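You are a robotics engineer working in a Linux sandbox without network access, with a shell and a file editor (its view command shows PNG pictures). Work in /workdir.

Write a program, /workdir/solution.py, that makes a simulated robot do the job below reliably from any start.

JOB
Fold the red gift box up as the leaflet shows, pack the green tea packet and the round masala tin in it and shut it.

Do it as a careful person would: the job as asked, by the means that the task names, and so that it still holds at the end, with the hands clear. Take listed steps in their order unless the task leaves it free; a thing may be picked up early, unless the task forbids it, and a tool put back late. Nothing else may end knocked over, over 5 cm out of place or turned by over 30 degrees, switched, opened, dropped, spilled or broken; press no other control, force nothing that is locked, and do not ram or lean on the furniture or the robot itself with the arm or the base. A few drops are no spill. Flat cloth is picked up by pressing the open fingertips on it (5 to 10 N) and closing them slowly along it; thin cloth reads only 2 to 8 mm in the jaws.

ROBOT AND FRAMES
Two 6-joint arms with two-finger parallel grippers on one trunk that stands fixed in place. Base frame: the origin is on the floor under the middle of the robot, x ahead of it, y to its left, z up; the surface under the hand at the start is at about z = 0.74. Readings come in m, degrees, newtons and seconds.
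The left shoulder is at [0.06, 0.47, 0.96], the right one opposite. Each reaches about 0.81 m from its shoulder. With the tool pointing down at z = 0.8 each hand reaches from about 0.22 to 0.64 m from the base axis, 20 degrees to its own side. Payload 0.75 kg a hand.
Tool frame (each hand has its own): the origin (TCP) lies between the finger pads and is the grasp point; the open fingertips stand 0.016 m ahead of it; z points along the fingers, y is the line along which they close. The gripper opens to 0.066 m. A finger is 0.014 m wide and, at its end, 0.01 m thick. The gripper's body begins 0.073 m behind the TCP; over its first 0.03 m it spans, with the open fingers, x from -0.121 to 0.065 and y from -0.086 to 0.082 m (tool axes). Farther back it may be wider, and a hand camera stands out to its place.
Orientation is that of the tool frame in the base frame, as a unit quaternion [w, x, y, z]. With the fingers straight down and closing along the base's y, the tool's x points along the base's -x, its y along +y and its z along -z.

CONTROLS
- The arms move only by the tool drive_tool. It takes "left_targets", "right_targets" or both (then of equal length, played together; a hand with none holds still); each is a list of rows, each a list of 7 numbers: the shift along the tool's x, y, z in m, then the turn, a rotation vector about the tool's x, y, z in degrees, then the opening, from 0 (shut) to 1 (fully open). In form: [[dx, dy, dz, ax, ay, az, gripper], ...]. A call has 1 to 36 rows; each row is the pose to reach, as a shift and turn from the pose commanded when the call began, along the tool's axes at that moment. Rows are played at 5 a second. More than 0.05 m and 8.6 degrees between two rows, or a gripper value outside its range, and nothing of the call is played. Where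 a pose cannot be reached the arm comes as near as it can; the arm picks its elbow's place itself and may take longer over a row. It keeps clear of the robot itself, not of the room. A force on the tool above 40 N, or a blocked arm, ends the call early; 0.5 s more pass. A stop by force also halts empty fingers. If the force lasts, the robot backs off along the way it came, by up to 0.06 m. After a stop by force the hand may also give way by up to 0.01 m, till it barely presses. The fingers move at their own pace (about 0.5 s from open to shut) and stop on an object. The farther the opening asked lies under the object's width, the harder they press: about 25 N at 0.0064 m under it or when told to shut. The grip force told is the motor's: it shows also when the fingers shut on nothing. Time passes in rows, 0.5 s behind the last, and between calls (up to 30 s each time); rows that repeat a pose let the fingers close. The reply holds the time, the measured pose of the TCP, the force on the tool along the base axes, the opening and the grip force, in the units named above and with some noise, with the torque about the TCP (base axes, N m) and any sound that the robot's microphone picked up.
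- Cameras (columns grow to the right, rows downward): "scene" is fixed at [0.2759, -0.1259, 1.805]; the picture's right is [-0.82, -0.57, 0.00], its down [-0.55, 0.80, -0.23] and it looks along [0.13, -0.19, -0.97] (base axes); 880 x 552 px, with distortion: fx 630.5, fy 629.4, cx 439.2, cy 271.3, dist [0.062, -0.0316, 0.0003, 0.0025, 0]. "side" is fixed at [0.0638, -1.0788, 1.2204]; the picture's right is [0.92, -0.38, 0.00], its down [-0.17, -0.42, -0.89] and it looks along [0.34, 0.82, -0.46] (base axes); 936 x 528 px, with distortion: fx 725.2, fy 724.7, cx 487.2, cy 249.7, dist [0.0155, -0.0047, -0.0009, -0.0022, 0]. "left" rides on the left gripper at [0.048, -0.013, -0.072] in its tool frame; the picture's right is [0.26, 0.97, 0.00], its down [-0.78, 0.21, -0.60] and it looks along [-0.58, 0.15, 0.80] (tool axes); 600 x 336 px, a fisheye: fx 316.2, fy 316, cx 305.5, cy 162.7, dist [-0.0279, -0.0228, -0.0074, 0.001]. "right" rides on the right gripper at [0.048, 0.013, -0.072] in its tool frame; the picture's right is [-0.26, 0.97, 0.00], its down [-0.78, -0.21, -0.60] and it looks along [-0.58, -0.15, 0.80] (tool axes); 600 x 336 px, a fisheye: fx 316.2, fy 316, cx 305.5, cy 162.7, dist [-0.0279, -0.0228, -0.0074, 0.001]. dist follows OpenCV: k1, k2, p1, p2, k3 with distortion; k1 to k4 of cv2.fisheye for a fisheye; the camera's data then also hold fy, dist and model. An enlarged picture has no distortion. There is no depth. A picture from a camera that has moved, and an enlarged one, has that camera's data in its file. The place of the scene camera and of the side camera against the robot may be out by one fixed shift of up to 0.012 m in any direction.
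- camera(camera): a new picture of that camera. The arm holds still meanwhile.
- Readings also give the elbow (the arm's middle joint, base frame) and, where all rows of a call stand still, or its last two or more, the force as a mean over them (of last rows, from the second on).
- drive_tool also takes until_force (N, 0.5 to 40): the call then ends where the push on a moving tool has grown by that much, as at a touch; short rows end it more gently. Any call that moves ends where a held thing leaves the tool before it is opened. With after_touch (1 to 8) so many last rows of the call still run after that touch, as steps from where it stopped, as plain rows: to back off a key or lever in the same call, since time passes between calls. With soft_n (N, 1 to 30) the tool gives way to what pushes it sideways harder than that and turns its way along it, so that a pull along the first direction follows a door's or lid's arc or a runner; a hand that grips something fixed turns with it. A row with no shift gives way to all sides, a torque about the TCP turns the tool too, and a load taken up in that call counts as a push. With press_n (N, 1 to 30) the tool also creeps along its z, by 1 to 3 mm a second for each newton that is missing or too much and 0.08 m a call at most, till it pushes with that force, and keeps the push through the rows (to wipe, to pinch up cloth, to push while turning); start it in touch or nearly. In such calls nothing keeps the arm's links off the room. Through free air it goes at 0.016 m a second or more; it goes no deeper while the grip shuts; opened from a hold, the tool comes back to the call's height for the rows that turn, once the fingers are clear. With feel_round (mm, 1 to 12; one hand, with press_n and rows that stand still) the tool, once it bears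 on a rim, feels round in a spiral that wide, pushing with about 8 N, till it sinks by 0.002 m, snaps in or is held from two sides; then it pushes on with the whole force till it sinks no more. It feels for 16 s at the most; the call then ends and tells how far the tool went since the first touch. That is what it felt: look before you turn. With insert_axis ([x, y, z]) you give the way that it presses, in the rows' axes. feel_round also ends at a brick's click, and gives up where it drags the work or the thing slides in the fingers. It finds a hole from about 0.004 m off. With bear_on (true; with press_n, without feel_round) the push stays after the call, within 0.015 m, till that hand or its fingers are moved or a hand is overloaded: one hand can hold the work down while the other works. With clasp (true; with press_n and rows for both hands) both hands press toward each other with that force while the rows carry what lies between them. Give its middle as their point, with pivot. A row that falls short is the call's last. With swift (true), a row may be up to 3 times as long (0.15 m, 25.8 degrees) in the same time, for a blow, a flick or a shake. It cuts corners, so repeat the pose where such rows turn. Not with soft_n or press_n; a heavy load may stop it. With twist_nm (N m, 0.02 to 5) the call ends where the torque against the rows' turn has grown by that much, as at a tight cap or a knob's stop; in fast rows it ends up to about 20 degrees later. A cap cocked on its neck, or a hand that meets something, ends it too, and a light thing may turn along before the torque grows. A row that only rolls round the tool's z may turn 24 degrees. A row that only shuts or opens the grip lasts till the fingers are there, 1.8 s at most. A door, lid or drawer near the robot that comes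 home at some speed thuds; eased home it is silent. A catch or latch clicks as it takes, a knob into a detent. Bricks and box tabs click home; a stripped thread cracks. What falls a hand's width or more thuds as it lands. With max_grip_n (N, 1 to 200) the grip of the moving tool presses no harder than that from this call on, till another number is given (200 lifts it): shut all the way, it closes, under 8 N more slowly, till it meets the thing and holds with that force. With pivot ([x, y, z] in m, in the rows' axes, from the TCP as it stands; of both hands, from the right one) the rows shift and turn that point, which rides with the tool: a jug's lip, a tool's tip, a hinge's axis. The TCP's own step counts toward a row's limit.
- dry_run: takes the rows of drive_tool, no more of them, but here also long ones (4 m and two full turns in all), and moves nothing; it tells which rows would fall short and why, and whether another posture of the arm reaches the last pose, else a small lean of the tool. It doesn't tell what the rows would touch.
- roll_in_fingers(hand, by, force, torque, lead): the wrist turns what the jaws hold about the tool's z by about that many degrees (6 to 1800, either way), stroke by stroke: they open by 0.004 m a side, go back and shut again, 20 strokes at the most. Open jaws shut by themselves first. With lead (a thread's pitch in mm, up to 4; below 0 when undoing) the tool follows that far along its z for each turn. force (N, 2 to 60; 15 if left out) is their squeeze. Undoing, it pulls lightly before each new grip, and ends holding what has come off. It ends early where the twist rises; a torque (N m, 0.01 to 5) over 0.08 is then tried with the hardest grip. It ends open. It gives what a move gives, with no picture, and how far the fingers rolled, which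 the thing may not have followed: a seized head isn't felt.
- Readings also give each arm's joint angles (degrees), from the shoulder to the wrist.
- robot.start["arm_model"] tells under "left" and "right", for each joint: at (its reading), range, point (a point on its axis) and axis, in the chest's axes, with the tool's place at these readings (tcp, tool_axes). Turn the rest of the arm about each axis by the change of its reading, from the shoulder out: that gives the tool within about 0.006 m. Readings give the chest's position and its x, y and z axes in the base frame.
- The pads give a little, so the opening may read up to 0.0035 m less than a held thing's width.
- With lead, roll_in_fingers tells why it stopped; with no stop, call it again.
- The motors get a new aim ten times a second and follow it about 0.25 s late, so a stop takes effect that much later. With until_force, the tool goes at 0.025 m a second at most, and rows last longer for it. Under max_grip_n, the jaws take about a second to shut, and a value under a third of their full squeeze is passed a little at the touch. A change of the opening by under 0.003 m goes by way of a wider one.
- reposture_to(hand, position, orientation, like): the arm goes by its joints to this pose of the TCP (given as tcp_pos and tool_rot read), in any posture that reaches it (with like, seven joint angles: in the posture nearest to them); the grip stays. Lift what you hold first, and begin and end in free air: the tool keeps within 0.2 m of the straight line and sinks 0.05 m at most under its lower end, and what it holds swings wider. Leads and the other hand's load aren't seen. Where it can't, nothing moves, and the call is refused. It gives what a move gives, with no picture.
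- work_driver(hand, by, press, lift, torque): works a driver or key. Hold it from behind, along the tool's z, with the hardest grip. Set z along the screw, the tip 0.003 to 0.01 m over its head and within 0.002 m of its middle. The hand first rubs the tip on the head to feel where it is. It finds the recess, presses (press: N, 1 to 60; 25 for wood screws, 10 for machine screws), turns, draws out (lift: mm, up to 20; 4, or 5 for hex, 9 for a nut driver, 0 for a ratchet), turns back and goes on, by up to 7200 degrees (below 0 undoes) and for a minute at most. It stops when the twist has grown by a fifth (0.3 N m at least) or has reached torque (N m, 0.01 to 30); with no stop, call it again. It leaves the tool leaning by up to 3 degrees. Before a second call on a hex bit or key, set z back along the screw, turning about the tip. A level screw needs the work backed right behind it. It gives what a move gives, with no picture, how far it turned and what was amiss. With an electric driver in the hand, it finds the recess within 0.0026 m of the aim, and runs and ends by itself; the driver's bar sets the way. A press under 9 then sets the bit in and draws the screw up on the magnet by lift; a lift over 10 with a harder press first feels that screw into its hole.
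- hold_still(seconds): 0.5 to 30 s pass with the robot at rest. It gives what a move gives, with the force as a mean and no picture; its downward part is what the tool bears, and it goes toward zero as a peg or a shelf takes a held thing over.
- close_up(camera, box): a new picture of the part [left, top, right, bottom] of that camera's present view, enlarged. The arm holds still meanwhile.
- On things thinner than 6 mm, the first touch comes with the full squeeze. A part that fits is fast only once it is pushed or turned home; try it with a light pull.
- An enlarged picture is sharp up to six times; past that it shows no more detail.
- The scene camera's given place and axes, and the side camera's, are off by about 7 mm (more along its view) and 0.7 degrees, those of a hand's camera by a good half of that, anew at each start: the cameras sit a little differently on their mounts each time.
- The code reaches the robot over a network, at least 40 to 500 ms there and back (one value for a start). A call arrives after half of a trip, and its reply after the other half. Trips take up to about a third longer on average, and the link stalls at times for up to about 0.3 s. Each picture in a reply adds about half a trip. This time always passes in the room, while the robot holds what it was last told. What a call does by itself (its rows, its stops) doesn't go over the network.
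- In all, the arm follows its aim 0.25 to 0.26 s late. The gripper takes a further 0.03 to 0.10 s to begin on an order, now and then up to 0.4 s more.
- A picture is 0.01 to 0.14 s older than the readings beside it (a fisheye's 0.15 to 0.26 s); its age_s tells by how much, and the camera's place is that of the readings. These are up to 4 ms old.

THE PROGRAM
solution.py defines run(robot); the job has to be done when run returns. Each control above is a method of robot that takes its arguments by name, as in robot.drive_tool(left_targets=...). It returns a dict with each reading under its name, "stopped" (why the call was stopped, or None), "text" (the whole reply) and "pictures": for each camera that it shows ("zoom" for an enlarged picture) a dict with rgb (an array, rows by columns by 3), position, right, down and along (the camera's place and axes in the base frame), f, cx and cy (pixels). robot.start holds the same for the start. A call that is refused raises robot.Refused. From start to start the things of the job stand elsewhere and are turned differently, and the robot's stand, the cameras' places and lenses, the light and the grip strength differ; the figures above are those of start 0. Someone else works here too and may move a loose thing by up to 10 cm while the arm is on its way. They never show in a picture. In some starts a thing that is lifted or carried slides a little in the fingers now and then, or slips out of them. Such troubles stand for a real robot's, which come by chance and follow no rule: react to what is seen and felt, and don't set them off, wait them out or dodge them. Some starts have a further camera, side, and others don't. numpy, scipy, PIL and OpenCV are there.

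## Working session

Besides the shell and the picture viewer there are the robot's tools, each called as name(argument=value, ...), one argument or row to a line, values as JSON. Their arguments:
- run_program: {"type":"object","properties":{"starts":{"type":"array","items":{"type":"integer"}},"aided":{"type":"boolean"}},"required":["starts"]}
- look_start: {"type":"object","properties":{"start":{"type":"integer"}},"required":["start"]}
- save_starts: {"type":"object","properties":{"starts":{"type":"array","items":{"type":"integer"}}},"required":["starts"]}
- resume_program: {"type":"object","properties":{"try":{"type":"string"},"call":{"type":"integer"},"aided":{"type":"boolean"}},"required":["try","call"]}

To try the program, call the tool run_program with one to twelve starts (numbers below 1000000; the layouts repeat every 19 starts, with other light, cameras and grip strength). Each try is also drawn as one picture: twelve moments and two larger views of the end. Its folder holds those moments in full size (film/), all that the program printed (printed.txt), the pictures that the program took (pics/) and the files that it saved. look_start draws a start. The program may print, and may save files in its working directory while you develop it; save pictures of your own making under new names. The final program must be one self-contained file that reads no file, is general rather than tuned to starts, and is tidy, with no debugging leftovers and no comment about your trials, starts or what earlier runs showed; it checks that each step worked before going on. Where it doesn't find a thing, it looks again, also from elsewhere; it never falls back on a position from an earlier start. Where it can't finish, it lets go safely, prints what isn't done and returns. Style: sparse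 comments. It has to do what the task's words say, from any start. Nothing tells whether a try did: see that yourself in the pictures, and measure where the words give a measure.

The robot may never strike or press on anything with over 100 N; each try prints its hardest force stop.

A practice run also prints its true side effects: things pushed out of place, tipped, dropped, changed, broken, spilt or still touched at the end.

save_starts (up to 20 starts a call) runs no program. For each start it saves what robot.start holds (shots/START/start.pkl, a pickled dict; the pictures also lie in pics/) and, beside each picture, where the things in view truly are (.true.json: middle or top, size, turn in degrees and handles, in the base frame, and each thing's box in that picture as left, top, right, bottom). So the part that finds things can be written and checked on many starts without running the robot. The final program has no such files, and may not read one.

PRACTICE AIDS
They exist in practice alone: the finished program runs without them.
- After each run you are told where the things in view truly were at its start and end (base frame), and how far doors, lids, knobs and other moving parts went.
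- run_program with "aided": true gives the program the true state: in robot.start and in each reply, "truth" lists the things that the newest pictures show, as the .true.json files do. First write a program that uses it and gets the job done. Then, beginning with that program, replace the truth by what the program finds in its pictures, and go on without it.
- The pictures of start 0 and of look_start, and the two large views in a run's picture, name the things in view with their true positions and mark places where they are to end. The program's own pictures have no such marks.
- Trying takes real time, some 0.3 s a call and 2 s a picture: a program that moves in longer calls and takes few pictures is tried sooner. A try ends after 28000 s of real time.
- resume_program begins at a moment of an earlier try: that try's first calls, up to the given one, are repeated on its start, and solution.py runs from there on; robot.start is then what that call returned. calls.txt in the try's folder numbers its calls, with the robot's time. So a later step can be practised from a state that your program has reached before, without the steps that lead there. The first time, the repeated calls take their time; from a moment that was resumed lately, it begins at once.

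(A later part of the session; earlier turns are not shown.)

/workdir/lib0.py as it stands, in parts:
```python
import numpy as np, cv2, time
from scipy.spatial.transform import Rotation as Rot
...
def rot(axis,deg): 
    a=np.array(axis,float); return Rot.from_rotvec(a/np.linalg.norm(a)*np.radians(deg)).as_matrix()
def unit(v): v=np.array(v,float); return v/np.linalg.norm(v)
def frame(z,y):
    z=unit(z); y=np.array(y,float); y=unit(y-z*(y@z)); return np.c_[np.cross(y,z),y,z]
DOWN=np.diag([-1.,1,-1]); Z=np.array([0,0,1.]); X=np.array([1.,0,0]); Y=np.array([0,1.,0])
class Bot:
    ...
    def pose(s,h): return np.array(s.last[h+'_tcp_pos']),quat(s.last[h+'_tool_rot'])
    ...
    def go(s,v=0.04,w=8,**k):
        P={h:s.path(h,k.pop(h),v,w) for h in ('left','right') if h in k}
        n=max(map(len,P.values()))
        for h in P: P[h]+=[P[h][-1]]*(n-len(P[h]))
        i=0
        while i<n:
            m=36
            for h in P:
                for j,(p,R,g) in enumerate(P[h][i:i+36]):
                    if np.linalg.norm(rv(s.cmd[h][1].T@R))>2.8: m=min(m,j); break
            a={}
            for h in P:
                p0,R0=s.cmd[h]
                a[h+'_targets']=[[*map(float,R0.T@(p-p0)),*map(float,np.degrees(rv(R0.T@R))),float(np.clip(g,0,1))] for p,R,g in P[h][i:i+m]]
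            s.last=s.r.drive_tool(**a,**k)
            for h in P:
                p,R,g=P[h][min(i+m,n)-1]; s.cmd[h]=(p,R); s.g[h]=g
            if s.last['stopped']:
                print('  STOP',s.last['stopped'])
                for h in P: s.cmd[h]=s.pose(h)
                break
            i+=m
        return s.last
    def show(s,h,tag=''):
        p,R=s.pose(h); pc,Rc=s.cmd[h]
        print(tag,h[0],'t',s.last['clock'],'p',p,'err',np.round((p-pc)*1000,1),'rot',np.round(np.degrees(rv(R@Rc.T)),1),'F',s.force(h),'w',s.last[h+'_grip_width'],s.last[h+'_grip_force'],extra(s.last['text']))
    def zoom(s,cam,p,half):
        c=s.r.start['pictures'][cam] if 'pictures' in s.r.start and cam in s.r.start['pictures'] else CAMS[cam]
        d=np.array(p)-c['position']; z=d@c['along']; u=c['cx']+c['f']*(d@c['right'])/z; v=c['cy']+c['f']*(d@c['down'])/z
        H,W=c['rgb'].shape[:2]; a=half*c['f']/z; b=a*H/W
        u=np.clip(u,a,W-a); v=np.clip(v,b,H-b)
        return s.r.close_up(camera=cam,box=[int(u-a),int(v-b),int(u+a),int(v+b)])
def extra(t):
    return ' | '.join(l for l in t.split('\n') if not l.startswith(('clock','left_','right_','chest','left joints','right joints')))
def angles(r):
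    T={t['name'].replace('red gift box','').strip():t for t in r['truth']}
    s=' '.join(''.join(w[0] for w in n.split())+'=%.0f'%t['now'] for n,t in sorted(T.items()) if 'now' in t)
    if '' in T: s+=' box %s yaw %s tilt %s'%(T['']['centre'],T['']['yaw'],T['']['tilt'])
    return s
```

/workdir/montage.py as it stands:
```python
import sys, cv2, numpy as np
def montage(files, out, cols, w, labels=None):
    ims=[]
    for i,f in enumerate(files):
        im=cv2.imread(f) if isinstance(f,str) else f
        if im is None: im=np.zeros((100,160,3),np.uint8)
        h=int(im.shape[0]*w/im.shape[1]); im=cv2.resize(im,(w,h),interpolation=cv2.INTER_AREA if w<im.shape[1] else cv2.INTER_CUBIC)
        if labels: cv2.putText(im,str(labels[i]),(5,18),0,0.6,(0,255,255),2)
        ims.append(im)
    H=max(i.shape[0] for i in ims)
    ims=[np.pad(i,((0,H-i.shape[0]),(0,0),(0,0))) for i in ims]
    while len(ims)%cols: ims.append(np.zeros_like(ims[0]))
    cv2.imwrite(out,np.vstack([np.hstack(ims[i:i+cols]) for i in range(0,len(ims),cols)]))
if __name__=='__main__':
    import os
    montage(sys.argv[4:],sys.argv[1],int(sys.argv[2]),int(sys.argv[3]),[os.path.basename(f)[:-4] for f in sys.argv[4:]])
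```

View /workdir/v/a.png

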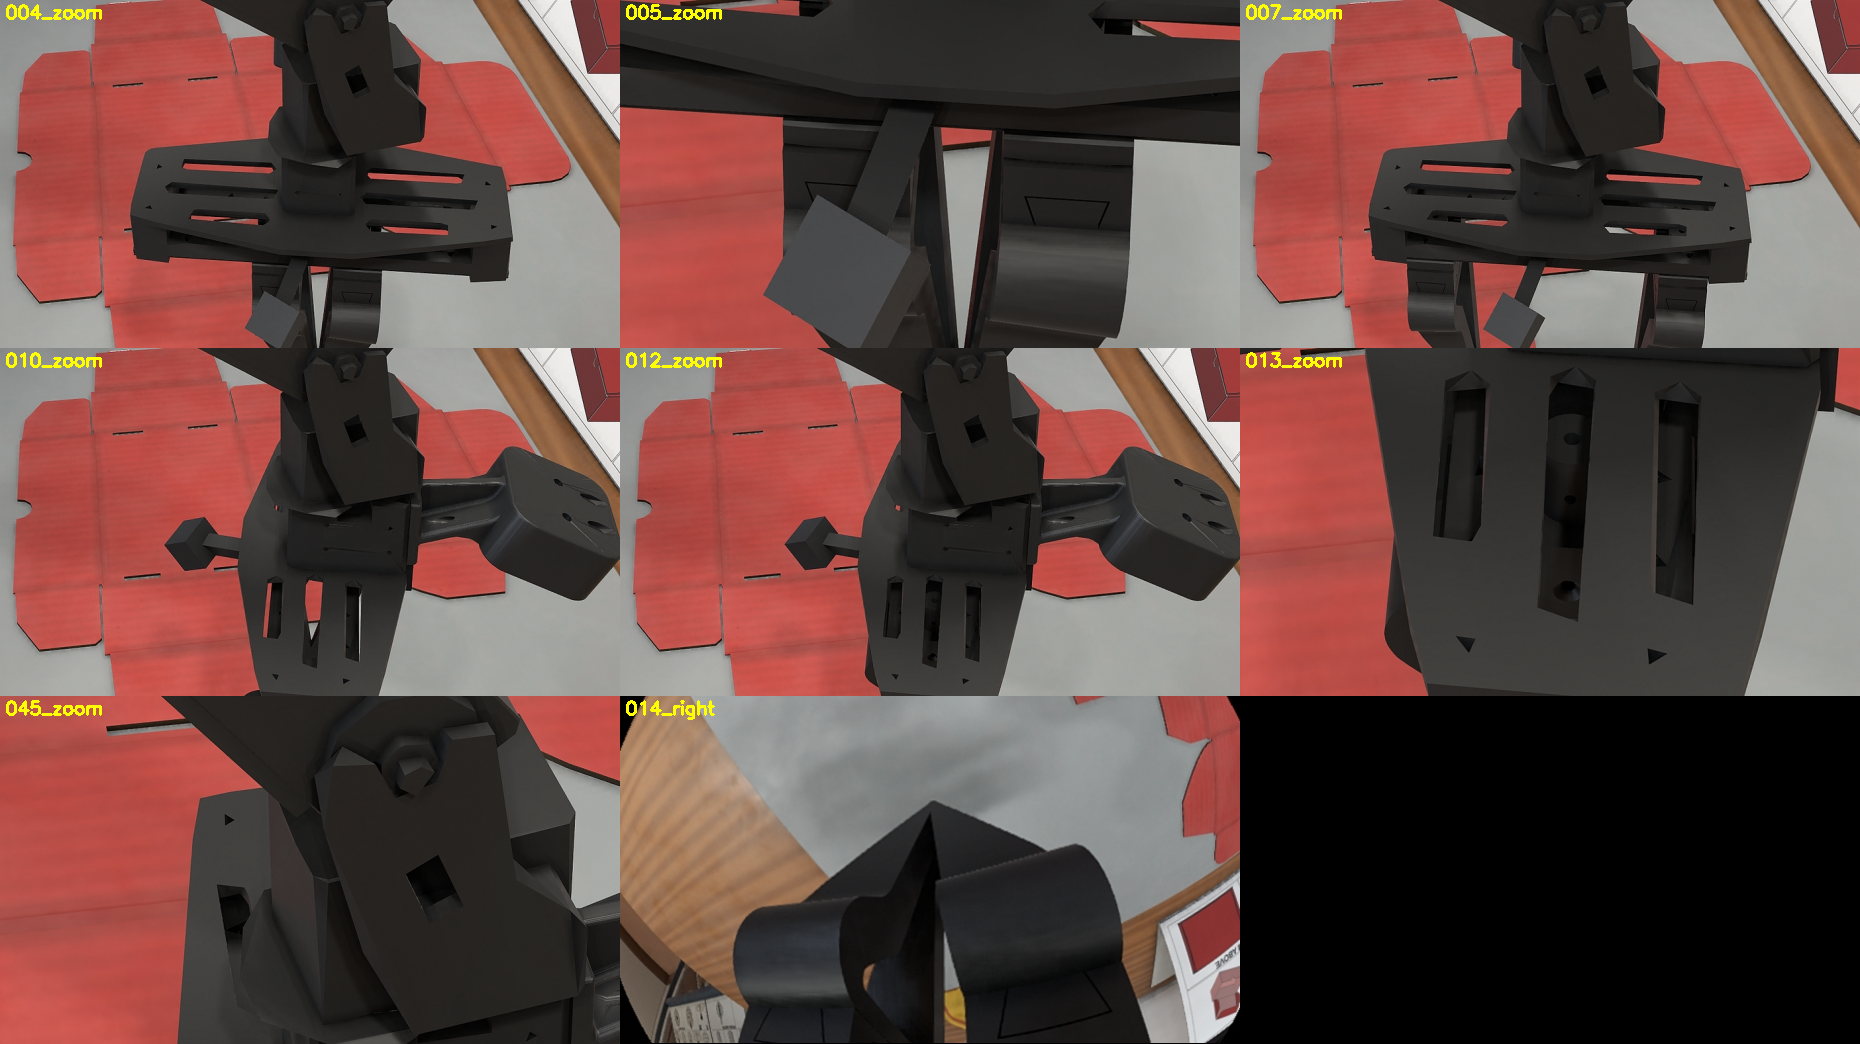

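```bash
cd /workdir; python3 - <<'E'
s=open('lib0.py').read()
s=s.replace("""            for h in P:
                p,R,g=P[h][min(i+m,n)-1]; s.cmd[h]=(p,R); s.g[h]=g
            if s.last['stopped']:
                print('  STOP',s.last['stopped'])
                for h in P: s.cmd[h]=s.pose(h)
                break
""","""            old=dict(s.cmd)
            for h in P:
                p,R,g=P[h][min(i+m,n)-1]; s.cmd[h]=(p,R); s.g[h]=g
            why=s.last['stopped']
            if why:
                if 'as much as was asked' not in why: print('  STOP',why)
                for h in P:
                    if 'row\\'s line' in why:
                        j=i+int(re.search(r'row (\\d+)',why).group(1))-1
                        a0=P[h][j-1][0] if j>i else old[h][0]; a1=P[h][j][0]
                        d=unit(a1-a0) if np.linalg.norm(a1-a0)>1e-9 else np.zeros(3)
                        s.cmd[h]=(a0+d*((s.pose(h)[0]-a0)@d),P[h][j][1])
                    else: s.cmd[h]=s.pose(h)
                break
""").replace("import numpy as np, cv2, time","import numpy as np, cv2, time, re")
s=s.replace("'right joints')))","'right joints','stops so far','stopped in')))")
s+='''
def thing(r,n):
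    return [t for t in r['truth'] if t['name']==n][0]
def boxframe(r):
    t=thing(r,'red gift box'); return np.array(t['centre'])-[0,0,0.001],rot(Z,t['yaw'])
def tcp_for(tip,R,off=0): return np.array(tip)-R@np.array([0,off,0.016])
'''
open('lib0.py','w').write(s)
E
cat > e2.py <<'E'
def run(robot):
    b=Bot(robot); c,B=boxframe(robot.start)
    W=lambda x,y,z: c+B@np.array([x,y,z])/1000
    def look(tag,cam='side'):
        r=robot.camera(camera=cam); print(tag,cam,angles(r))
    H=frame([0,1,0],[1,0,0]); H=rot(X,80)@DOWN
    RL=rot(X,-25)@DOWN
    b.go(left=[(tcp_for(W(-30,0,60),RL),RL,0)],right=[(tcp_for(W(225,0,100),rot(X,40)@DOWN,-0.033),rot(X,40)@DOWN,1)])
    b.go(left=[(tcp_for(W(-30,0,15),RL),RL,0)],right=[(tcp_for(W(225,0,15),rot(X,40)@DOWN,-0.033),None,1)])
    b.go(left=[(b.cmd['left'][0]-0.03*Z,None,None)],v=0.005,until_force=4); b.show('left')
    b.go(left=[(b.cmd['left'][0]-0.005*Z,None,None)]); b.show('left')
    b.go(right=[(b.cmd['right'][0]-0.03*Z,None,None)],v=0.005,until_force=4); b.show('right')
    b.go(right=[(b.cmd['right'][0]-0.003*Z,None,None)]); b.show('right')
    b.zoom('side',W(205,0,10),0.06)
    look('touch','right')
    for i in range(4):
        b.go(right=[(b.cmd['right'][0]+0.012*Y,None,None)],v=0.004); b.show('right'); b.show('left')
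        r=b.zoom('side',W(170,0,20),0.1); print(angles(r))
    look('end','right'); look('end','scene')
E
cat lib0.py e2.py > solution.py; python3 -c "
import pickle,numpy as np
for i in range(19):
    d=pickle.load(open(f'shots/{i}/start.pkl','rb'))['pictures']['side']; print(i,d['position'],d['along'])"
```

```text
0 [ 0.0638 -1.0788  1.2204] [ 0.3407  0.8223 -0.4557]
1 [-0.0085 -0.7828  1.1614] [ 0.4806  0.8188 -0.3141]
2 [ 0.2279 -0.7168  1.1996] [ 0.1758  0.8809 -0.4394]
3 [ 0.3599 -0.8631  1.0657] [ 0.1057  0.9728 -0.2063]
4 [ 0.2018 -0.8322  1.2119] [ 0.24    0.8929 -0.381 ]
5 [ 0.0599 -0.7878  1.2661] [ 0.4486  0.7763 -0.4429]
6 [ 0.102  -0.7404  1.1056] [ 0.4114  0.8619 -0.2964]
7 [ 0.1171 -0.7996  1.0723] [ 0.362   0.9043 -0.2265]
8 [ 0.2752 -0.7449  1.1158] [ 0.1477  0.9442 -0.2943]
9 [ 0.131  -0.6952  1.1866] [ 0.3817  0.8362 -0.3937]
10 [ 0.1994 -0.8895  1.2742] [ 0.221   0.8232 -0.5231]
11 [ 0.1936 -0.8662  1.0539] [ 0.2443  0.9457 -0.2144]
12 [ 0.1134 -0.8161  1.1929] [ 0.385   0.854  -0.3498]
13 [ 0.1068 -1.0445  1.1835] [ 0.347   0.839  -0.4192]
14 [ 0.3383 -0.748   1.2661] [ 0.1127  0.8775 -0.4661]
15 [ 0.1852 -0.8689  1.195 ] [ 0.2719  0.8604 -0.431 ]
16 [ 0.1708 -0.7909  1.0709] [ 0.3277  0.9171 -0.2269]
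17 [ 0.3029 -0.8017  1.1248] [ 0.1534  0.944  -0.2922]
18 [ 0.2607 -0.7554  1.1983] [ 0.185   0.8956 -0.4046]
```

run_program(
  starts=[16],
  aided=true,
)

```text
start 16: the program ran to its end; ended at 16 s after 18 calls; force stops 0; side effects: tea mailer is still touched; tea mailer right inner is still touched; picture: runs/004_start16/film.png
truly, at the start (base frame, m): red gift box middle [0.384, -0.132, 0.747], turned -90.0 degrees; green tea packet middle [0.448, 0.246, 0.754], turned 20.0 degrees; red gift box inside top [0.388, -0.132, 0.748], turned -90.0 degrees; round masala tin middle [0.346, 0.259, 0.754], turned 31.0 degrees; red gift box front wall middle [0.299, -0.132, 0.747], turned to 0.0 degrees (shut 90.0, open 0.0); red gift box right front ear middle [0.301, -0.24, 0.747], turned to -0.0 degrees (shut 90.0, open 0.0); red gift box left front ear middle [0.301, -0.024, 0.747], turned to -0.0 degrees (shut 90.0, open 0.0); red gift box left inner wall middle [0.384, 0.045, 0.747], turned to -0.0 degrees (shut 90.0, open 0.0); red gift box right outer wall middle [0.384, -0.247, 0.747], turned to 0.0 degrees (shut 90.0, open 0.0); red gift box left outer wall middle [0.384, -0.017, 0.747], turned to 0.0 degrees (shut 90.0, open 0.0); grey work board middle [0.457, -0.132, 0.743], turned -90.0 degrees; red gift box back wall middle [0.469, -0.132, 0.747], turned to -0.0 degrees (shut 90.0, open 0.0); red gift box left wall top middle [0.384, 0.014, 0.747], turned to -0.0 degrees (shut 90.0, open 0.0); red gift box right wall top middle [0.384, -0.278, 0.747], turned to -0.0 degrees (shut 90.0, open 0.0); red gift box right back ear middle [0.467, -0.24, 0.747], turned to 0.0 degrees (shut 90.0, open 0.0); red gift box left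 back ear middle [0.467, -0.024, 0.747], turned to 0.0 degrees (shut 90.0, open 0.0)
truly, at the end (base frame, m): red gift box middle [0.387, -0.115, 0.747], turned -90.0 degrees; green tea packet middle [0.45, 0.253, 0.754], turned 20.0 degrees; red gift box inside top [0.391, -0.115, 0.748], turned -90.0 degrees; round masala tin middle [0.348, 0.266, 0.754], turned 31.0 degrees; red gift box right inner wall middle [0.386, -0.292, 0.747], turned to -0.0 degrees (shut 90.0, open 0.0); red gift box right wall top middle [0.386, -0.261, 0.747], turned to -0.0 degrees (shut 90.0, open 0.0); red gift box right outer wall middle [0.386, -0.23, 0.747], turned to -0.0 degrees (shut 90.0, open 0.0); grey work board middle [0.46, -0.125, 0.743], turned -90.0 degrees; red gift box back wall middle [0.472, -0.115, 0.747], turned to -0.0 degrees (shut 90.0, open 0.0); red gift box front wall middle [0.302, -0.114, 0.747], turned to 0.0 degrees (shut 90.0, open 0.0); red gift box left outer wall middle [0.387, 0.0, 0.747], turned to 0.0 degrees (shut 90.0, open 0.0); red gift box right back ear middle [0.469, -0.223, 0.747], turned to 0.0 degrees (shut 90.0, open 0.0); red gift box left back ear middle [0.471, -0.007, 0.747], turned to 0.0 degrees (shut 90.0, open 0.0); red gift box left front ear middle [0.304, -0.006, 0.747], turned to 0.0 degrees (shut 90.0, open 0.0); red gift box right front ear middle [0.303, -0.222, 0.747], turned to 0.0 degrees (shut 90.0, open 0.0); red gift box left wall top middle [0.388, 0.031, 0.747], turned to 0.0 degrees (shut 90.0, open 0.0)
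truly, parts that move: red gift box front wall turns from 90 (shut) to 0 (open) degrees: 0 at the start, 0 to 0 on the way, 0 at the end; red gift box right front ear turns from 90 (shut) to 0 (open) degrees: -0 at the start, -0 to -0 on the way, 0 at the end; red gift box left front ear turns from 90 (shut) to 0 (open) degrees: -0 at the start, -0 to -0 on the way, 0 at the end; red gift box left inner wall turns from 90 (shut) to 0 (open) degrees: -0 at the start, -0 to -0 on the way, -0 at the end; red gift box right outer wall turns from 90 (shut) to 0 (open) degrees: 0 at the start, 0 to 0 on the way, -0 at the end; red gift box left outer wall turns from 90 (shut) to 0 (open) degrees: 0 at the start, 0 to 0 on the way, 0 at the end; red gift box back wall turns from 90 (shut) to 0 (open) degrees: -0 at the start, -0 to -0 on the way, -0 at the end; red gift box left wall top turns from 90 (shut) to 0 (open) degrees: -0 at the start, -0 to -0 on the way, 0 at the end
 l t 5.1 p [ 0.3863 -0.0966  0.7732] err [ 2.3 -1.4  0. ] rot [ 0.2 -0.4 -0.3] F [ 0.2 -0.2  1.3] w 0.0 25.6 
 l t 6.0 p [ 0.3863 -0.0962  0.7727] err [ 2.3 -1.   4.5] rot [ 0.  -0.5 -0.1] F [ 1.6 -2.9  2.8] w 0.0 25.4 
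 r t 7.8 p [ 0.3856 -0.3385  0.7865] err [1.6 3.5 0. ] rot [ 1.  -0.3  0.1] F [ 0.5 -0.2  2. ] w 0.0656 0.1 
 r t 8.7 p [ 0.3856 -0.3384  0.7865] err [1.6 3.6 3. ] rot [ 1.  -0.3  0.1] F [-5.  -1.8  6.3] w 0.0657 0.2 
touch right bw=0 fw=0 lbe=0 lfe=0 liw=-0 low=0 lwt=-0 rbe=0 riw=-0 row=0 rwt=-0 box [0.384, -0.132, 0.747] yaw -90.0 tilt 0
 r t 10.6 p [ 0.3878 -0.3372  0.7861] err [ 3.8 -7.2  2.6] rot [ 0.7 -0.3 -0.8] F [-7.2 -9.9 11.9] w 0.0657 0.0 
 l t 10.6 p [ 0.3864 -0.0958  0.7736] err [ 2.4 -0.6  5.4] rot [ 0.2 -0.6 -0.2] F [ 0.9 -0.2 -0.4] w 0.0 25.8 
bw=0 fw=0 lbe=0 lfe=0 liw=-0 low=0 lwt=-0 rbe=0 riw=-0 row=0 rwt=-0 box [0.384, -0.131, 0.747] yaw -90.0 tilt 0
 r t 12.2 p [ 0.3913 -0.3301  0.7863] err [  7.3 -12.1   2.8] rot [ 0.4 -0.9 -1.7] F [ -5.  -10.8   9.8] w 0.0659 0.1 
 l t 12.2 p [ 0.3866 -0.0958  0.7737] err [ 2.6 -0.6  5.5] rot [ 0.2 -0.6 -0.2] F [ 0.4  0.  -1.4] w 0.0 26.0 
bw=-0 fw=0 lbe=0 lfe=0 low=0 lwt=-0 rbe=0 rfe=-0 riw=0 row=0 rwt=0 box [0.385, -0.129, 0.747] yaw -90.0 tilt 0
 r t 13.8 p [ 0.3916 -0.3152  0.7864] err [ 7.6 -9.2  2.9] rot [ 0.4 -1.  -1.3] F [-3.1 -7.1  5.8] w 0.0659 0.0 
 l t 13.8 p [ 0.3866 -0.0958  0.7737] err [ 2.6 -0.6  5.5] rot [ 0.2 -0.6 -0.2] F [ 0.7 -0.3 -0.4] w 0.0 26.0 
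bw=-0 fw=0 lbe=0 lfe=0 low=0 lwt=-0 rbe=0 rfe=-0 riw=0 row=0 rwt=0 box [0.386, -0.127, 0.747] yaw -90.0 tilt 0
 r t 15.4 p [ 0.3886 -0.297   0.7873] err [ 4.6 -3.   3.8] rot [ 0.9 -1.  -0.6] F [-3.  -4.6  8. ] w 0.0658 0.0 
 l t 15.4 p [ 0.3866 -0.0957  0.7737] err [ 2.6 -0.5  5.5] rot [ 0.2 -0.6 -0.2] F [ 1.1 -0.1  0.4] w 0.0 25.7 
bw=-0 fw=0 lbe=0 lfe=0 low=0 lwt=0 rbe=0 rfe=0 riw=-0 row=-0 rwt=-0 box [0.387, -0.115, 0.747] yaw -90.0 tilt 0
end right bw=-0 fw=0 lbe=0 lfe=0 low=0 lwt=0 rbe=0 rfe=0 riw=-0 row=-0 rwt=-0 box [0.387, -0.115, 0.747] yaw -90.0 tilt 0
end scene bw=-0 fw=0 lbe=0 lfe=0 low=0 lwt=0 rbe=0 rfe=0 riw=-0 row=-0 rwt=-0 box [0.387, -0.115, 0.747] yaw -90.0 tilt 0
```

```bash
cd /workdir; python3 montage.py v/a.png 3 620 runs/004_start16/pics/0*zoom.png runs/004_start16/pics/0[1-9]*right.png runs/004_start16/pics/0[1-9]*scene.png
```

```text
(no output)
```

View /workdir/v/a.png

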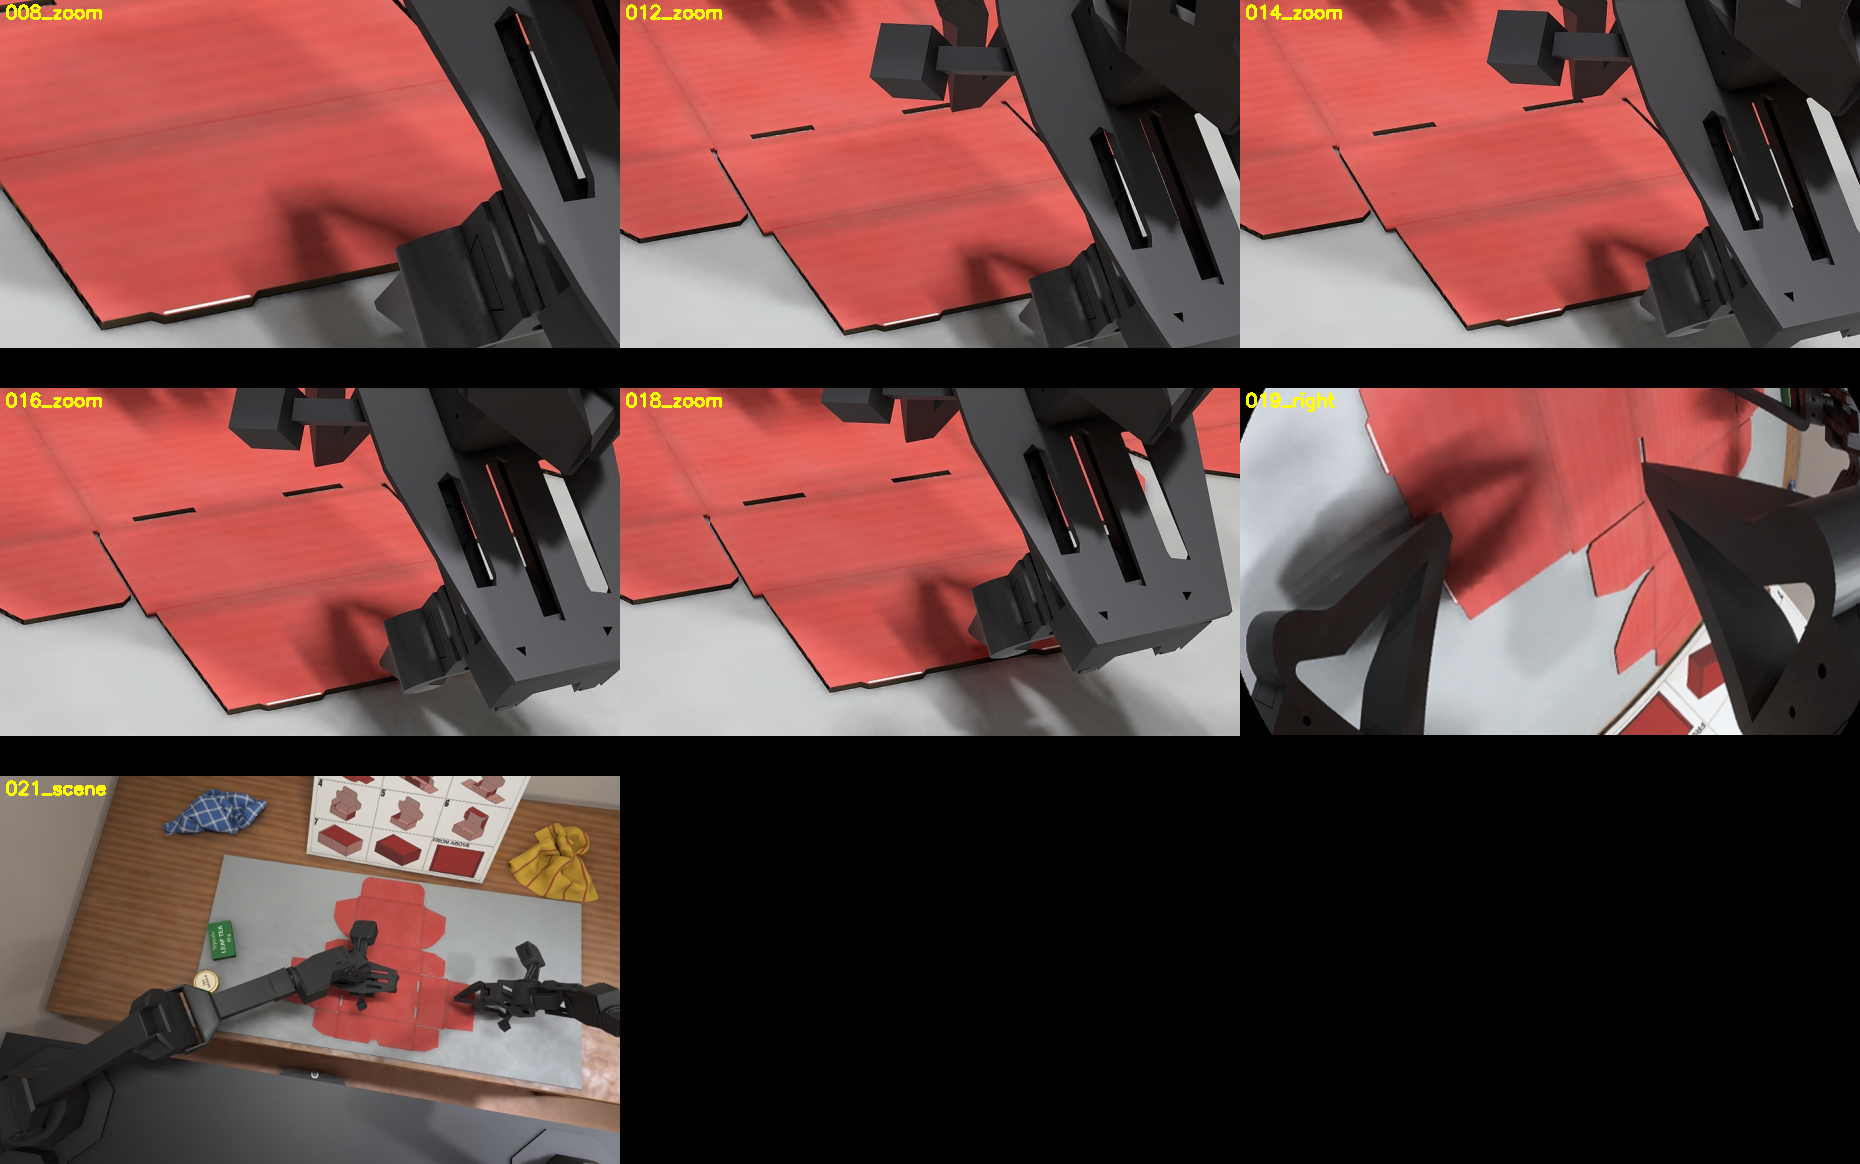

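```bash
cd /workdir
cat > e3.py <<'E'
def run(robot):
    t0=time.time()
    b=Bot(robot); c,B=boxframe(robot.start)
    W=lambda x,y,z: c+B@np.array([x,y,z])/1000
    def look(tag):
        r=b.zoom('side',W(60,-70,30),0.1); print(tag,angles(r),'real %.0f'%(time.time()-t0))
    RL=rot(X,-30)@DOWN; RR=rot(Y,4)@DOWN
    b.go(left=[(tcp_for(W(-60,10,60),RL),RL,0)],right=[(tcp_for(W(45,-135,60),RR),RR,0)])
    b.go(left=[(tcp_for(W(-60,10,6),RL),RL,0)],right=[(tcp_for(W(45,-130,3),RR),None,0)],v=0.02); b.show('left'); b.show('right')
    b.go(left=[(None,None,None)]*6,press_n=6,bear_on=True,insert_axis=list(RL.T@-Z)); b.show('left'); print(b.last['text'].split('chest axes')[1])
    b.go(right=[(None,None,None)]*6,press_n=1); b.show('right'); print(b.last['text'].split('chest axes')[1])
    look('touch')
    b.go(right=[(b.cmd['right'][0]+0.012*X,None,None)],v=0.003); b.show('right'); b.show('left')
    b.go(right=[(b.cmd['right'][0]+0.005*X,None,None)],v=0.003); b.show('right'); b.show('left')
    look('pushed')
    for d in ([2,0,10],[4,0,10],[10,0,5]):
        b.go(right=[(b.cmd['right'][0]+np.array(d)/1000,None,None)],v=0.003); b.show('right'); b.show('left')
        look(str(d))
    for y,z in ((-85,25),(-62,25),(-40,30),(-20,25)):
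        b.go(right=[(tcp_for(W(45,y,z),RR),None,None)],v=0.008); b.show('right'); look('push %d'%y)
        b.go(right=[(tcp_for(W(45,y-30,z-10),RR),None,None)],v=0.008); look('  back')
    b.go(right=[(tcp_for(W(45,-130,20),RR),None,None)],v=0.01); look('  free')
    robot.hold_still(seconds=10); look('10s')
E
cat lib0.py e3.py > solution.py
```

```text
(no output)
```

run_program(
  starts=[16],
  aided=true,
)

```text
start 16: the program ran to its end; ended at 46 s after 34 calls; force stops 0; side effects: tea mailer is still touched; picture: runs/005_start16/film.png
truly, at the start (base frame, m): red gift box middle [0.384, -0.132, 0.747], turned -90.0 degrees; green tea packet middle [0.448, 0.246, 0.754], turned 20.0 degrees; red gift box inside top [0.388, -0.132, 0.748], turned -90.0 degrees; round masala tin middle [0.346, 0.259, 0.754], turned 31.0 degrees; red gift box front wall middle [0.299, -0.132, 0.747], turned to 0.0 degrees (shut 90.0, open 0.0); red gift box right front ear middle [0.301, -0.24, 0.747], turned to -0.0 degrees (shut 90.0, open 0.0); red gift box left front ear middle [0.301, -0.024, 0.747], turned to -0.0 degrees (shut 90.0, open 0.0); red gift box left inner wall middle [0.384, 0.045, 0.747], turned to -0.0 degrees (shut 90.0, open 0.0); red gift box right outer wall middle [0.384, -0.247, 0.747], turned to 0.0 degrees (shut 90.0, open 0.0); red gift box left outer wall middle [0.384, -0.017, 0.747], turned to 0.0 degrees (shut 90.0, open 0.0); grey work board middle [0.457, -0.132, 0.743], turned -90.0 degrees; red gift box back wall middle [0.469, -0.132, 0.747], turned to -0.0 degrees (shut 90.0, open 0.0); red gift box left wall top middle [0.384, 0.014, 0.747], turned to -0.0 degrees (shut 90.0, open 0.0); red gift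 box right wall top middle [0.384, -0.278, 0.747], turned to -0.0 degrees (shut 90.0, open 0.0); red gift box right back ear middle [0.467, -0.24, 0.747], turned to 0.0 degrees (shut 90.0, open 0.0); red gift box left back ear middle [0.467, -0.024, 0.747], turned to 0.0 degrees (shut 90.0, open 0.0)
truly, at the end (base frame, m): red gift box middle [0.386, -0.137, 0.747], turned -90.0 degrees; green tea packet middle [0.448, 0.246, 0.754], turned 20.0 degrees; red gift box inside top [0.39, -0.137, 0.748], turned -90.0 degrees; round masala tin middle [0.346, 0.259, 0.754], turned 31.0 degrees; red gift box left outer wall middle [0.386, -0.022, 0.747], turned to 0.0 degrees (shut 90.0, open 0.0); red gift box front wall middle [0.302, -0.137, 0.747], turned to 0.0 degrees (shut 90.0, open 0.0); red gift box left wall top middle [0.386, 0.009, 0.747], turned to -0.0 degrees (shut 90.0, open 0.0); red gift box left back ear middle [0.469, -0.029, 0.747], turned to 0.0 degrees (shut 90.0, open 0.0); red gift box right front ear middle [0.303, -0.245, 0.747], turned to -0.0 degrees (shut 90.0, open 0.0); grey work board middle [0.457, -0.132, 0.743], turned -90.0 degrees; red gift box left front ear middle [0.303, -0.029, 0.747], turned to 0.0 degrees (shut 90.0, open 0.0); red gift box back wall middle [0.471, -0.137, 0.747], turned to 0.0 degrees (shut 90.0, open 0.0); red gift box left inner wall middle [0.386, 0.04, 0.747], turned to -0.0 degrees (shut 90.0, open 0.0); red gift box right outer wall middle [0.386, -0.252, 0.747], turned to 0.0 degrees (shut 90.0, open 0.0); red gift box left lid wing middle [0.557, -0.037, 0.747], turned to 0.0 degrees (shut 90.0, open 0.0); red gift box right wall top middle [0.386, -0.283, 0.747], turned to 0.0 degrees (shut 90.0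, open 0.0)
truly, parts that move: red gift box front wall turns from 90 (shut) to 0 (open) degrees: 0 at the start, 0 to 0 on the way, 0 at the end; red gift box right front ear turns from 90 (shut) to 0 (open) degrees: -0 at the start, -0 to -0 on the way, -0 at the end; red gift box left front ear turns from 90 (shut) to 0 (open) degrees: -0 at the start, -0 to -0 on the way, 0 at the end; red gift box left inner wall turns from 90 (shut) to 0 (open) degrees: -0 at the start, -0 to -0 on the way, -0 at the end; red gift box right outer wall turns from 90 (shut) to 0 (open) degrees: 0 at the start, 0 to 0 on the way, 0 at the end; red gift box left outer wall turns from 90 (shut) to 0 (open) degrees: 0 at the start, 0 to 0 on the way, 0 at the end; red gift box back wall turns from 90 (shut) to 0 (open) degrees: -0 at the start, -0 to -0 on the way, 0 at the end; red gift box left wall top turns from 90 (shut) to 0 (open) degrees: -0 at the start, -0 to -0 on the way, -0 at the end
 rfe=-0 row=0 rwt=-0 box [0.386, -0.135, 0.747] yaw -90.0 tilt 0 real 35
 r t 13.9 p [ 0.2744 -0.1797  0.7765] err [-3.7 -2.7 -8.5] rot [-0.8  0.5  0. ] F [-1.1 -0.1 -3.6] w 0.0 26.1 
 l t 13.9 p [ 0.3988 -0.0656  0.7728] err [ 4.8 -1.6  6.9] rot [-0.3 -0.5  0.4] F [-4.3  6.1  7.7] w 0.0 25.8 
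[4, 0, 10] bw=0 fw=0 lbe=0 lfe=0 liw=-0 llw=0 low=0 lwt=-0 rfe=-0 row=0 rwt=-0 box [0.386, -0.136, 0.747] yaw -90.0 tilt 0 real 40
 r t 15.7 p [ 0.284  -0.1793  0.7821] err [-4.1 -2.3 -7.9] rot [-0.8  0.5  0. ] F [-1.6 -0.2 -3.4] w 0.0 25.8 
 l t 15.7 p [ 0.3988 -0.0658  0.7728] err [ 4.8 -1.8  6.9] rot [-0.3 -0.5  0.4] F [-3.3  5.7  6.9] w 0.0 26.1 
[10, 0, 5] bw=0 fw=0 lbe=0 lfe=0 liw=-0 llw=0 low=0 lwt=-0 rfe=-0 row=0 rwt=-0 box [0.386, -0.136, 0.747] yaw -90.0 tilt 0 real 45
 r t 17.1 p [ 0.2986 -0.177   0.7856] err [-1.5  0.  -1.4] rot [ 0.1 -0.2 -0. ] F [-4.8 -3.6  0.8] w 0.0 26.1 
push -85 bw=0 fw=0 lbe=0 lfe=0 liw=-0 llw=0 low=0 lwt=-0 rfe=-0 row=0 rwt=-0 box [0.386, -0.136, 0.747] yaw -90.0 tilt 0 real 49
  back bw=0 fw=0 lbe=0 lfe=0 liw=-0 llw=0 low=0 lwt=-0 rfe=-0 row=-0 rwt=-0 box [0.386, -0.136, 0.747] yaw -90.0 tilt 0 real 53
 r t 21.3 p [ 0.3203 -0.1756  0.786 ] err [-2.8  1.4 -1. ] rot [ 0.1 -0.1 -0. ] F [-4.2 -4.1  1.3] w 0.0 26.3 
push -62 bw=0 fw=0 lbe=0 lfe=0 liw=-0 low=0 lwt=-0 rfe=-0 riw=-0 row=-0 rwt=-0 box [0.386, -0.136, 0.747] yaw -90.0 tilt 0 real 59
  back bw=0 fw=0 lbe=0 lfe=0 liw=-0 llw=0 low=0 lwt=-0 rfe=-0 row=-0 rwt=-0 box [0.386, -0.136, 0.747] yaw -90.0 tilt 0 real 64
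 r t 25.5 p [ 0.3431 -0.1769  0.7914] err [-2.   0.1 -0.6] rot [ 0.1  0.  -0. ] F [-5.1 -4.5  1.5] w 0.0 26.1 
push -40 bw=0 fw=0 lbe=0 lfe=0 liw=-0 low=0 lwt=-0 rbe=-0 rfe=-0 row=-0 rwt=-0 box [0.386, -0.136, 0.747] yaw -90.0 tilt 0 real 69
  back bw=0 fw=0 lbe=0 lfe=0 liw=-0 low=0 lwt=-0 rfe=-0 riw=0 row=0 rwt=0 box [0.386, -0.136, 0.747] yaw -90.0 tilt 0 real 73
 r t 29.6 p [ 0.3627 -0.1764  0.7846] err [-2.4  0.6 -2.4] rot [ 0.1  0.  -0. ] F [-5.3 -3.9  2.1] w 0.0 25.5 
push -20 bw=0 fw=0 lbe=0 lfe=0 liw=-0 low=0 lwt=-0 rbe=0 rfe=-0 row=0 rwt=0 box [0.386, -0.136, 0.747] yaw -90.0 tilt 0 real 79
  back bw=0 fw=0 lbe=0 lfe=0 liw=-0 low=0 lwt=-0 rfe=-0 riw=0 row=0 rwt=0 box [0.386, -0.136, 0.747] yaw -90.0 tilt 0 real 83
  free bw=0 fw=0 lbe=0 lfe=0 liw=-0 llw=0 low=0 lwt=-0 rfe=-0 row=0 rwt=0 box [0.386, -0.136, 0.747] yaw -90.0 tilt 0 real 89
10s bw=0 fw=0 lbe=0 lfe=0 liw=-0 llw=0 low=0 lwt=-0 rfe=-0 row=0 rwt=0 box [0.386, -0.137, 0.747] yaw -90.0 tilt 0 real 104
```

```bash
cd /workdir; head -24 runs/005_start16/printed.txt | cut -c1-330 | grep -v '^$'; python3 montage.py v/a.png 2 700 $(ls runs/005_start16/pics/0*zoom.png | head -4)
```

```text
 l t 3.6 p [ 0.3978 -0.0634  0.7732] err [3.8 0.6 7.3] rot [ 0.1 -0.3  0.3] F [-5.7  8.1  8.4] w 0.0 25.5 
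 r t 3.6 p [ 0.2575 -0.173   0.7699] err [2.4 4.  4.9] rot [ 0.5 -0.7  0.2] F [-0.7  1.1  1.8] w 0.0 25.8 
 l t 5.6 p [ 0.3984 -0.065   0.7726] err [ 4.4 -1.   6.7] rot [-0.2 -0.5  0.4] F [-6.5  9.4  8.4] w 0.0 26.5 
: [[1.0, 0.0, 0.0001], [0.0, 1.0, -0.0001], [-0.0001, 0.0001, 1.0]]
 r t 7.5 p [ 0.2578 -0.1735  0.7661] err [2.7 3.5 1.1] rot [ 0.5 -0.7  0.2] F [0.  1.2 2.1] w 0.0 25.4 
: [[1.0, 0.0, 0.0001], [0.0, 1.0, -0.0001], [-0.0001, 0.0001, 1.0]]
touch bw=0 fw=0 lbe=0 lfe=0 liw=-0 llw=0 low=0 lwt=-0 rfe=-0 row=0 rwt=-0 box [0.385, -0.135, 0.747] yaw -90.0 tilt 0 real 23
 r t 9.2 p [ 0.2666 -0.1769  0.7638] err [-0.5  0.1 -1.2] rot [ 0.1 -0.3 -0. ] F [-3.7 -3.3  2.1] w 0.0 26.1 
 l t 9.2 p [ 0.3986 -0.0654  0.7727] err [ 4.6 -1.4  6.8] rot [-0.3 -0.5  0.4] F [-6.1  7.3  8.6] w 0.0 25.3 
 r t 10.4 p [ 0.27   -0.1774  0.7639] err [-2.1 -0.4 -1.1] rot [ 0.1 -0.2 -0. ] F [-4.9 -3.1  2.3] w 0.0 25.8 
 l t 10.4 p [ 0.3986 -0.0655  0.7727] err [ 4.6 -1.5  6.8] rot [-0.3 -0.5  0.4] F [-4.4  6.5  7.1] w 0.0 26.1 
pushed bw=0 fw=0 lbe=0 lfe=0 liw=-0 llw=0 low=0 lwt=-0 rfe=-0 row=0 rwt=-0 box [0.386, -0.135, 0.747] yaw -90.0 tilt 0 real 31
 r t 12.2 p [ 0.2703 -0.1792  0.7667] err [-3.8 -2.2 -8.3] rot [-0.8  0.5  0.1] F [-2.1 -0.4 -3.7] w 0.0 26.5 
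 l t 12.2 p [ 0.3987 -0.0655  0.7728] err [ 4.7 -1.5  6.9] rot [-0.3 -0.5  0.4] F [-5.1  7.1  8.5] w 0.0 25.6 
[2, 0, 10] bw=0 fw=0 lbe=0 lfe=0 liw=-0 llw=0 low=0 lwt=-0 rfe=-0 row=0 rwt=-0 box [0.386, -0.135, 0.747] yaw -90.0 tilt 0 real 35
 r t 13.9 p [ 0.2744 -0.1797  0.7765] err [-3.7 -2.7 -8.5] rot [-0.8  0.5  0. ] F [-1.1 -0.1 -3.6] w 0.0 26.1 
 l t 13.9 p [ 0.3988 -0.0656  0.7728] err [ 4.8 -1.6  6.9] rot [-0.3 -0.5  0.4] F [-4.3  6.1  7.7] w 0.0 25.8 
[4, 0, 10] bw=0 fw=0 lbe=0 lfe=0 liw=-0 llw=0 low=0 lwt=-0 rfe=-0 row=0 rwt=-0 box [0.386, -0.136, 0.747] yaw -90.0 tilt 0 real 40
 r t 15.7 p [ 0.284  -0.1793  0.7821] err [-4.1 -2.3 -7.9] rot [-0.8  0.5  0. ] F [-1.6 -0.2 -3.4] w 0.0 25.8 
 l t 15.7 p [ 0.3988 -0.0658  0.7728] err [ 4.8 -1.8  6.9] rot [-0.3 -0.5  0.4] F [-3.3  5.7  6.9] w 0.0 26.1 
[10, 0, 5] bw=0 fw=0 lbe=0 lfe=0 liw=-0 llw=0 low=0 lwt=-0 rfe=-0 row=0 rwt=-0 box [0.386, -0.136, 0.747] yaw -90.0 tilt 0 real 45
 r t 17.1 p [ 0.2986 -0.177   0.7856] err [-1.5  0.  -1.4] rot [ 0.1 -0.2 -0. ] F [-4.8 -3.6  0.8] w 0.0 26.1 
push -85 bw=0 fw=0 lbe=0 lfe=0 liw=-0 llw=0 low=0 lwt=-0 rfe=-0 row=0 rwt=-0 box [0.386, -0.136, 0.747] yaw -90.0 tilt 0 real 49
  back bw=0 fw=0 lbe=0 lfe=0 liw=-0 llw=0 low=0 lwt=-0 rfe=-0 row=-0 rwt=-0 box [0.386, -0.136, 0.747] yaw -90.0 tilt 0 real 53
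```

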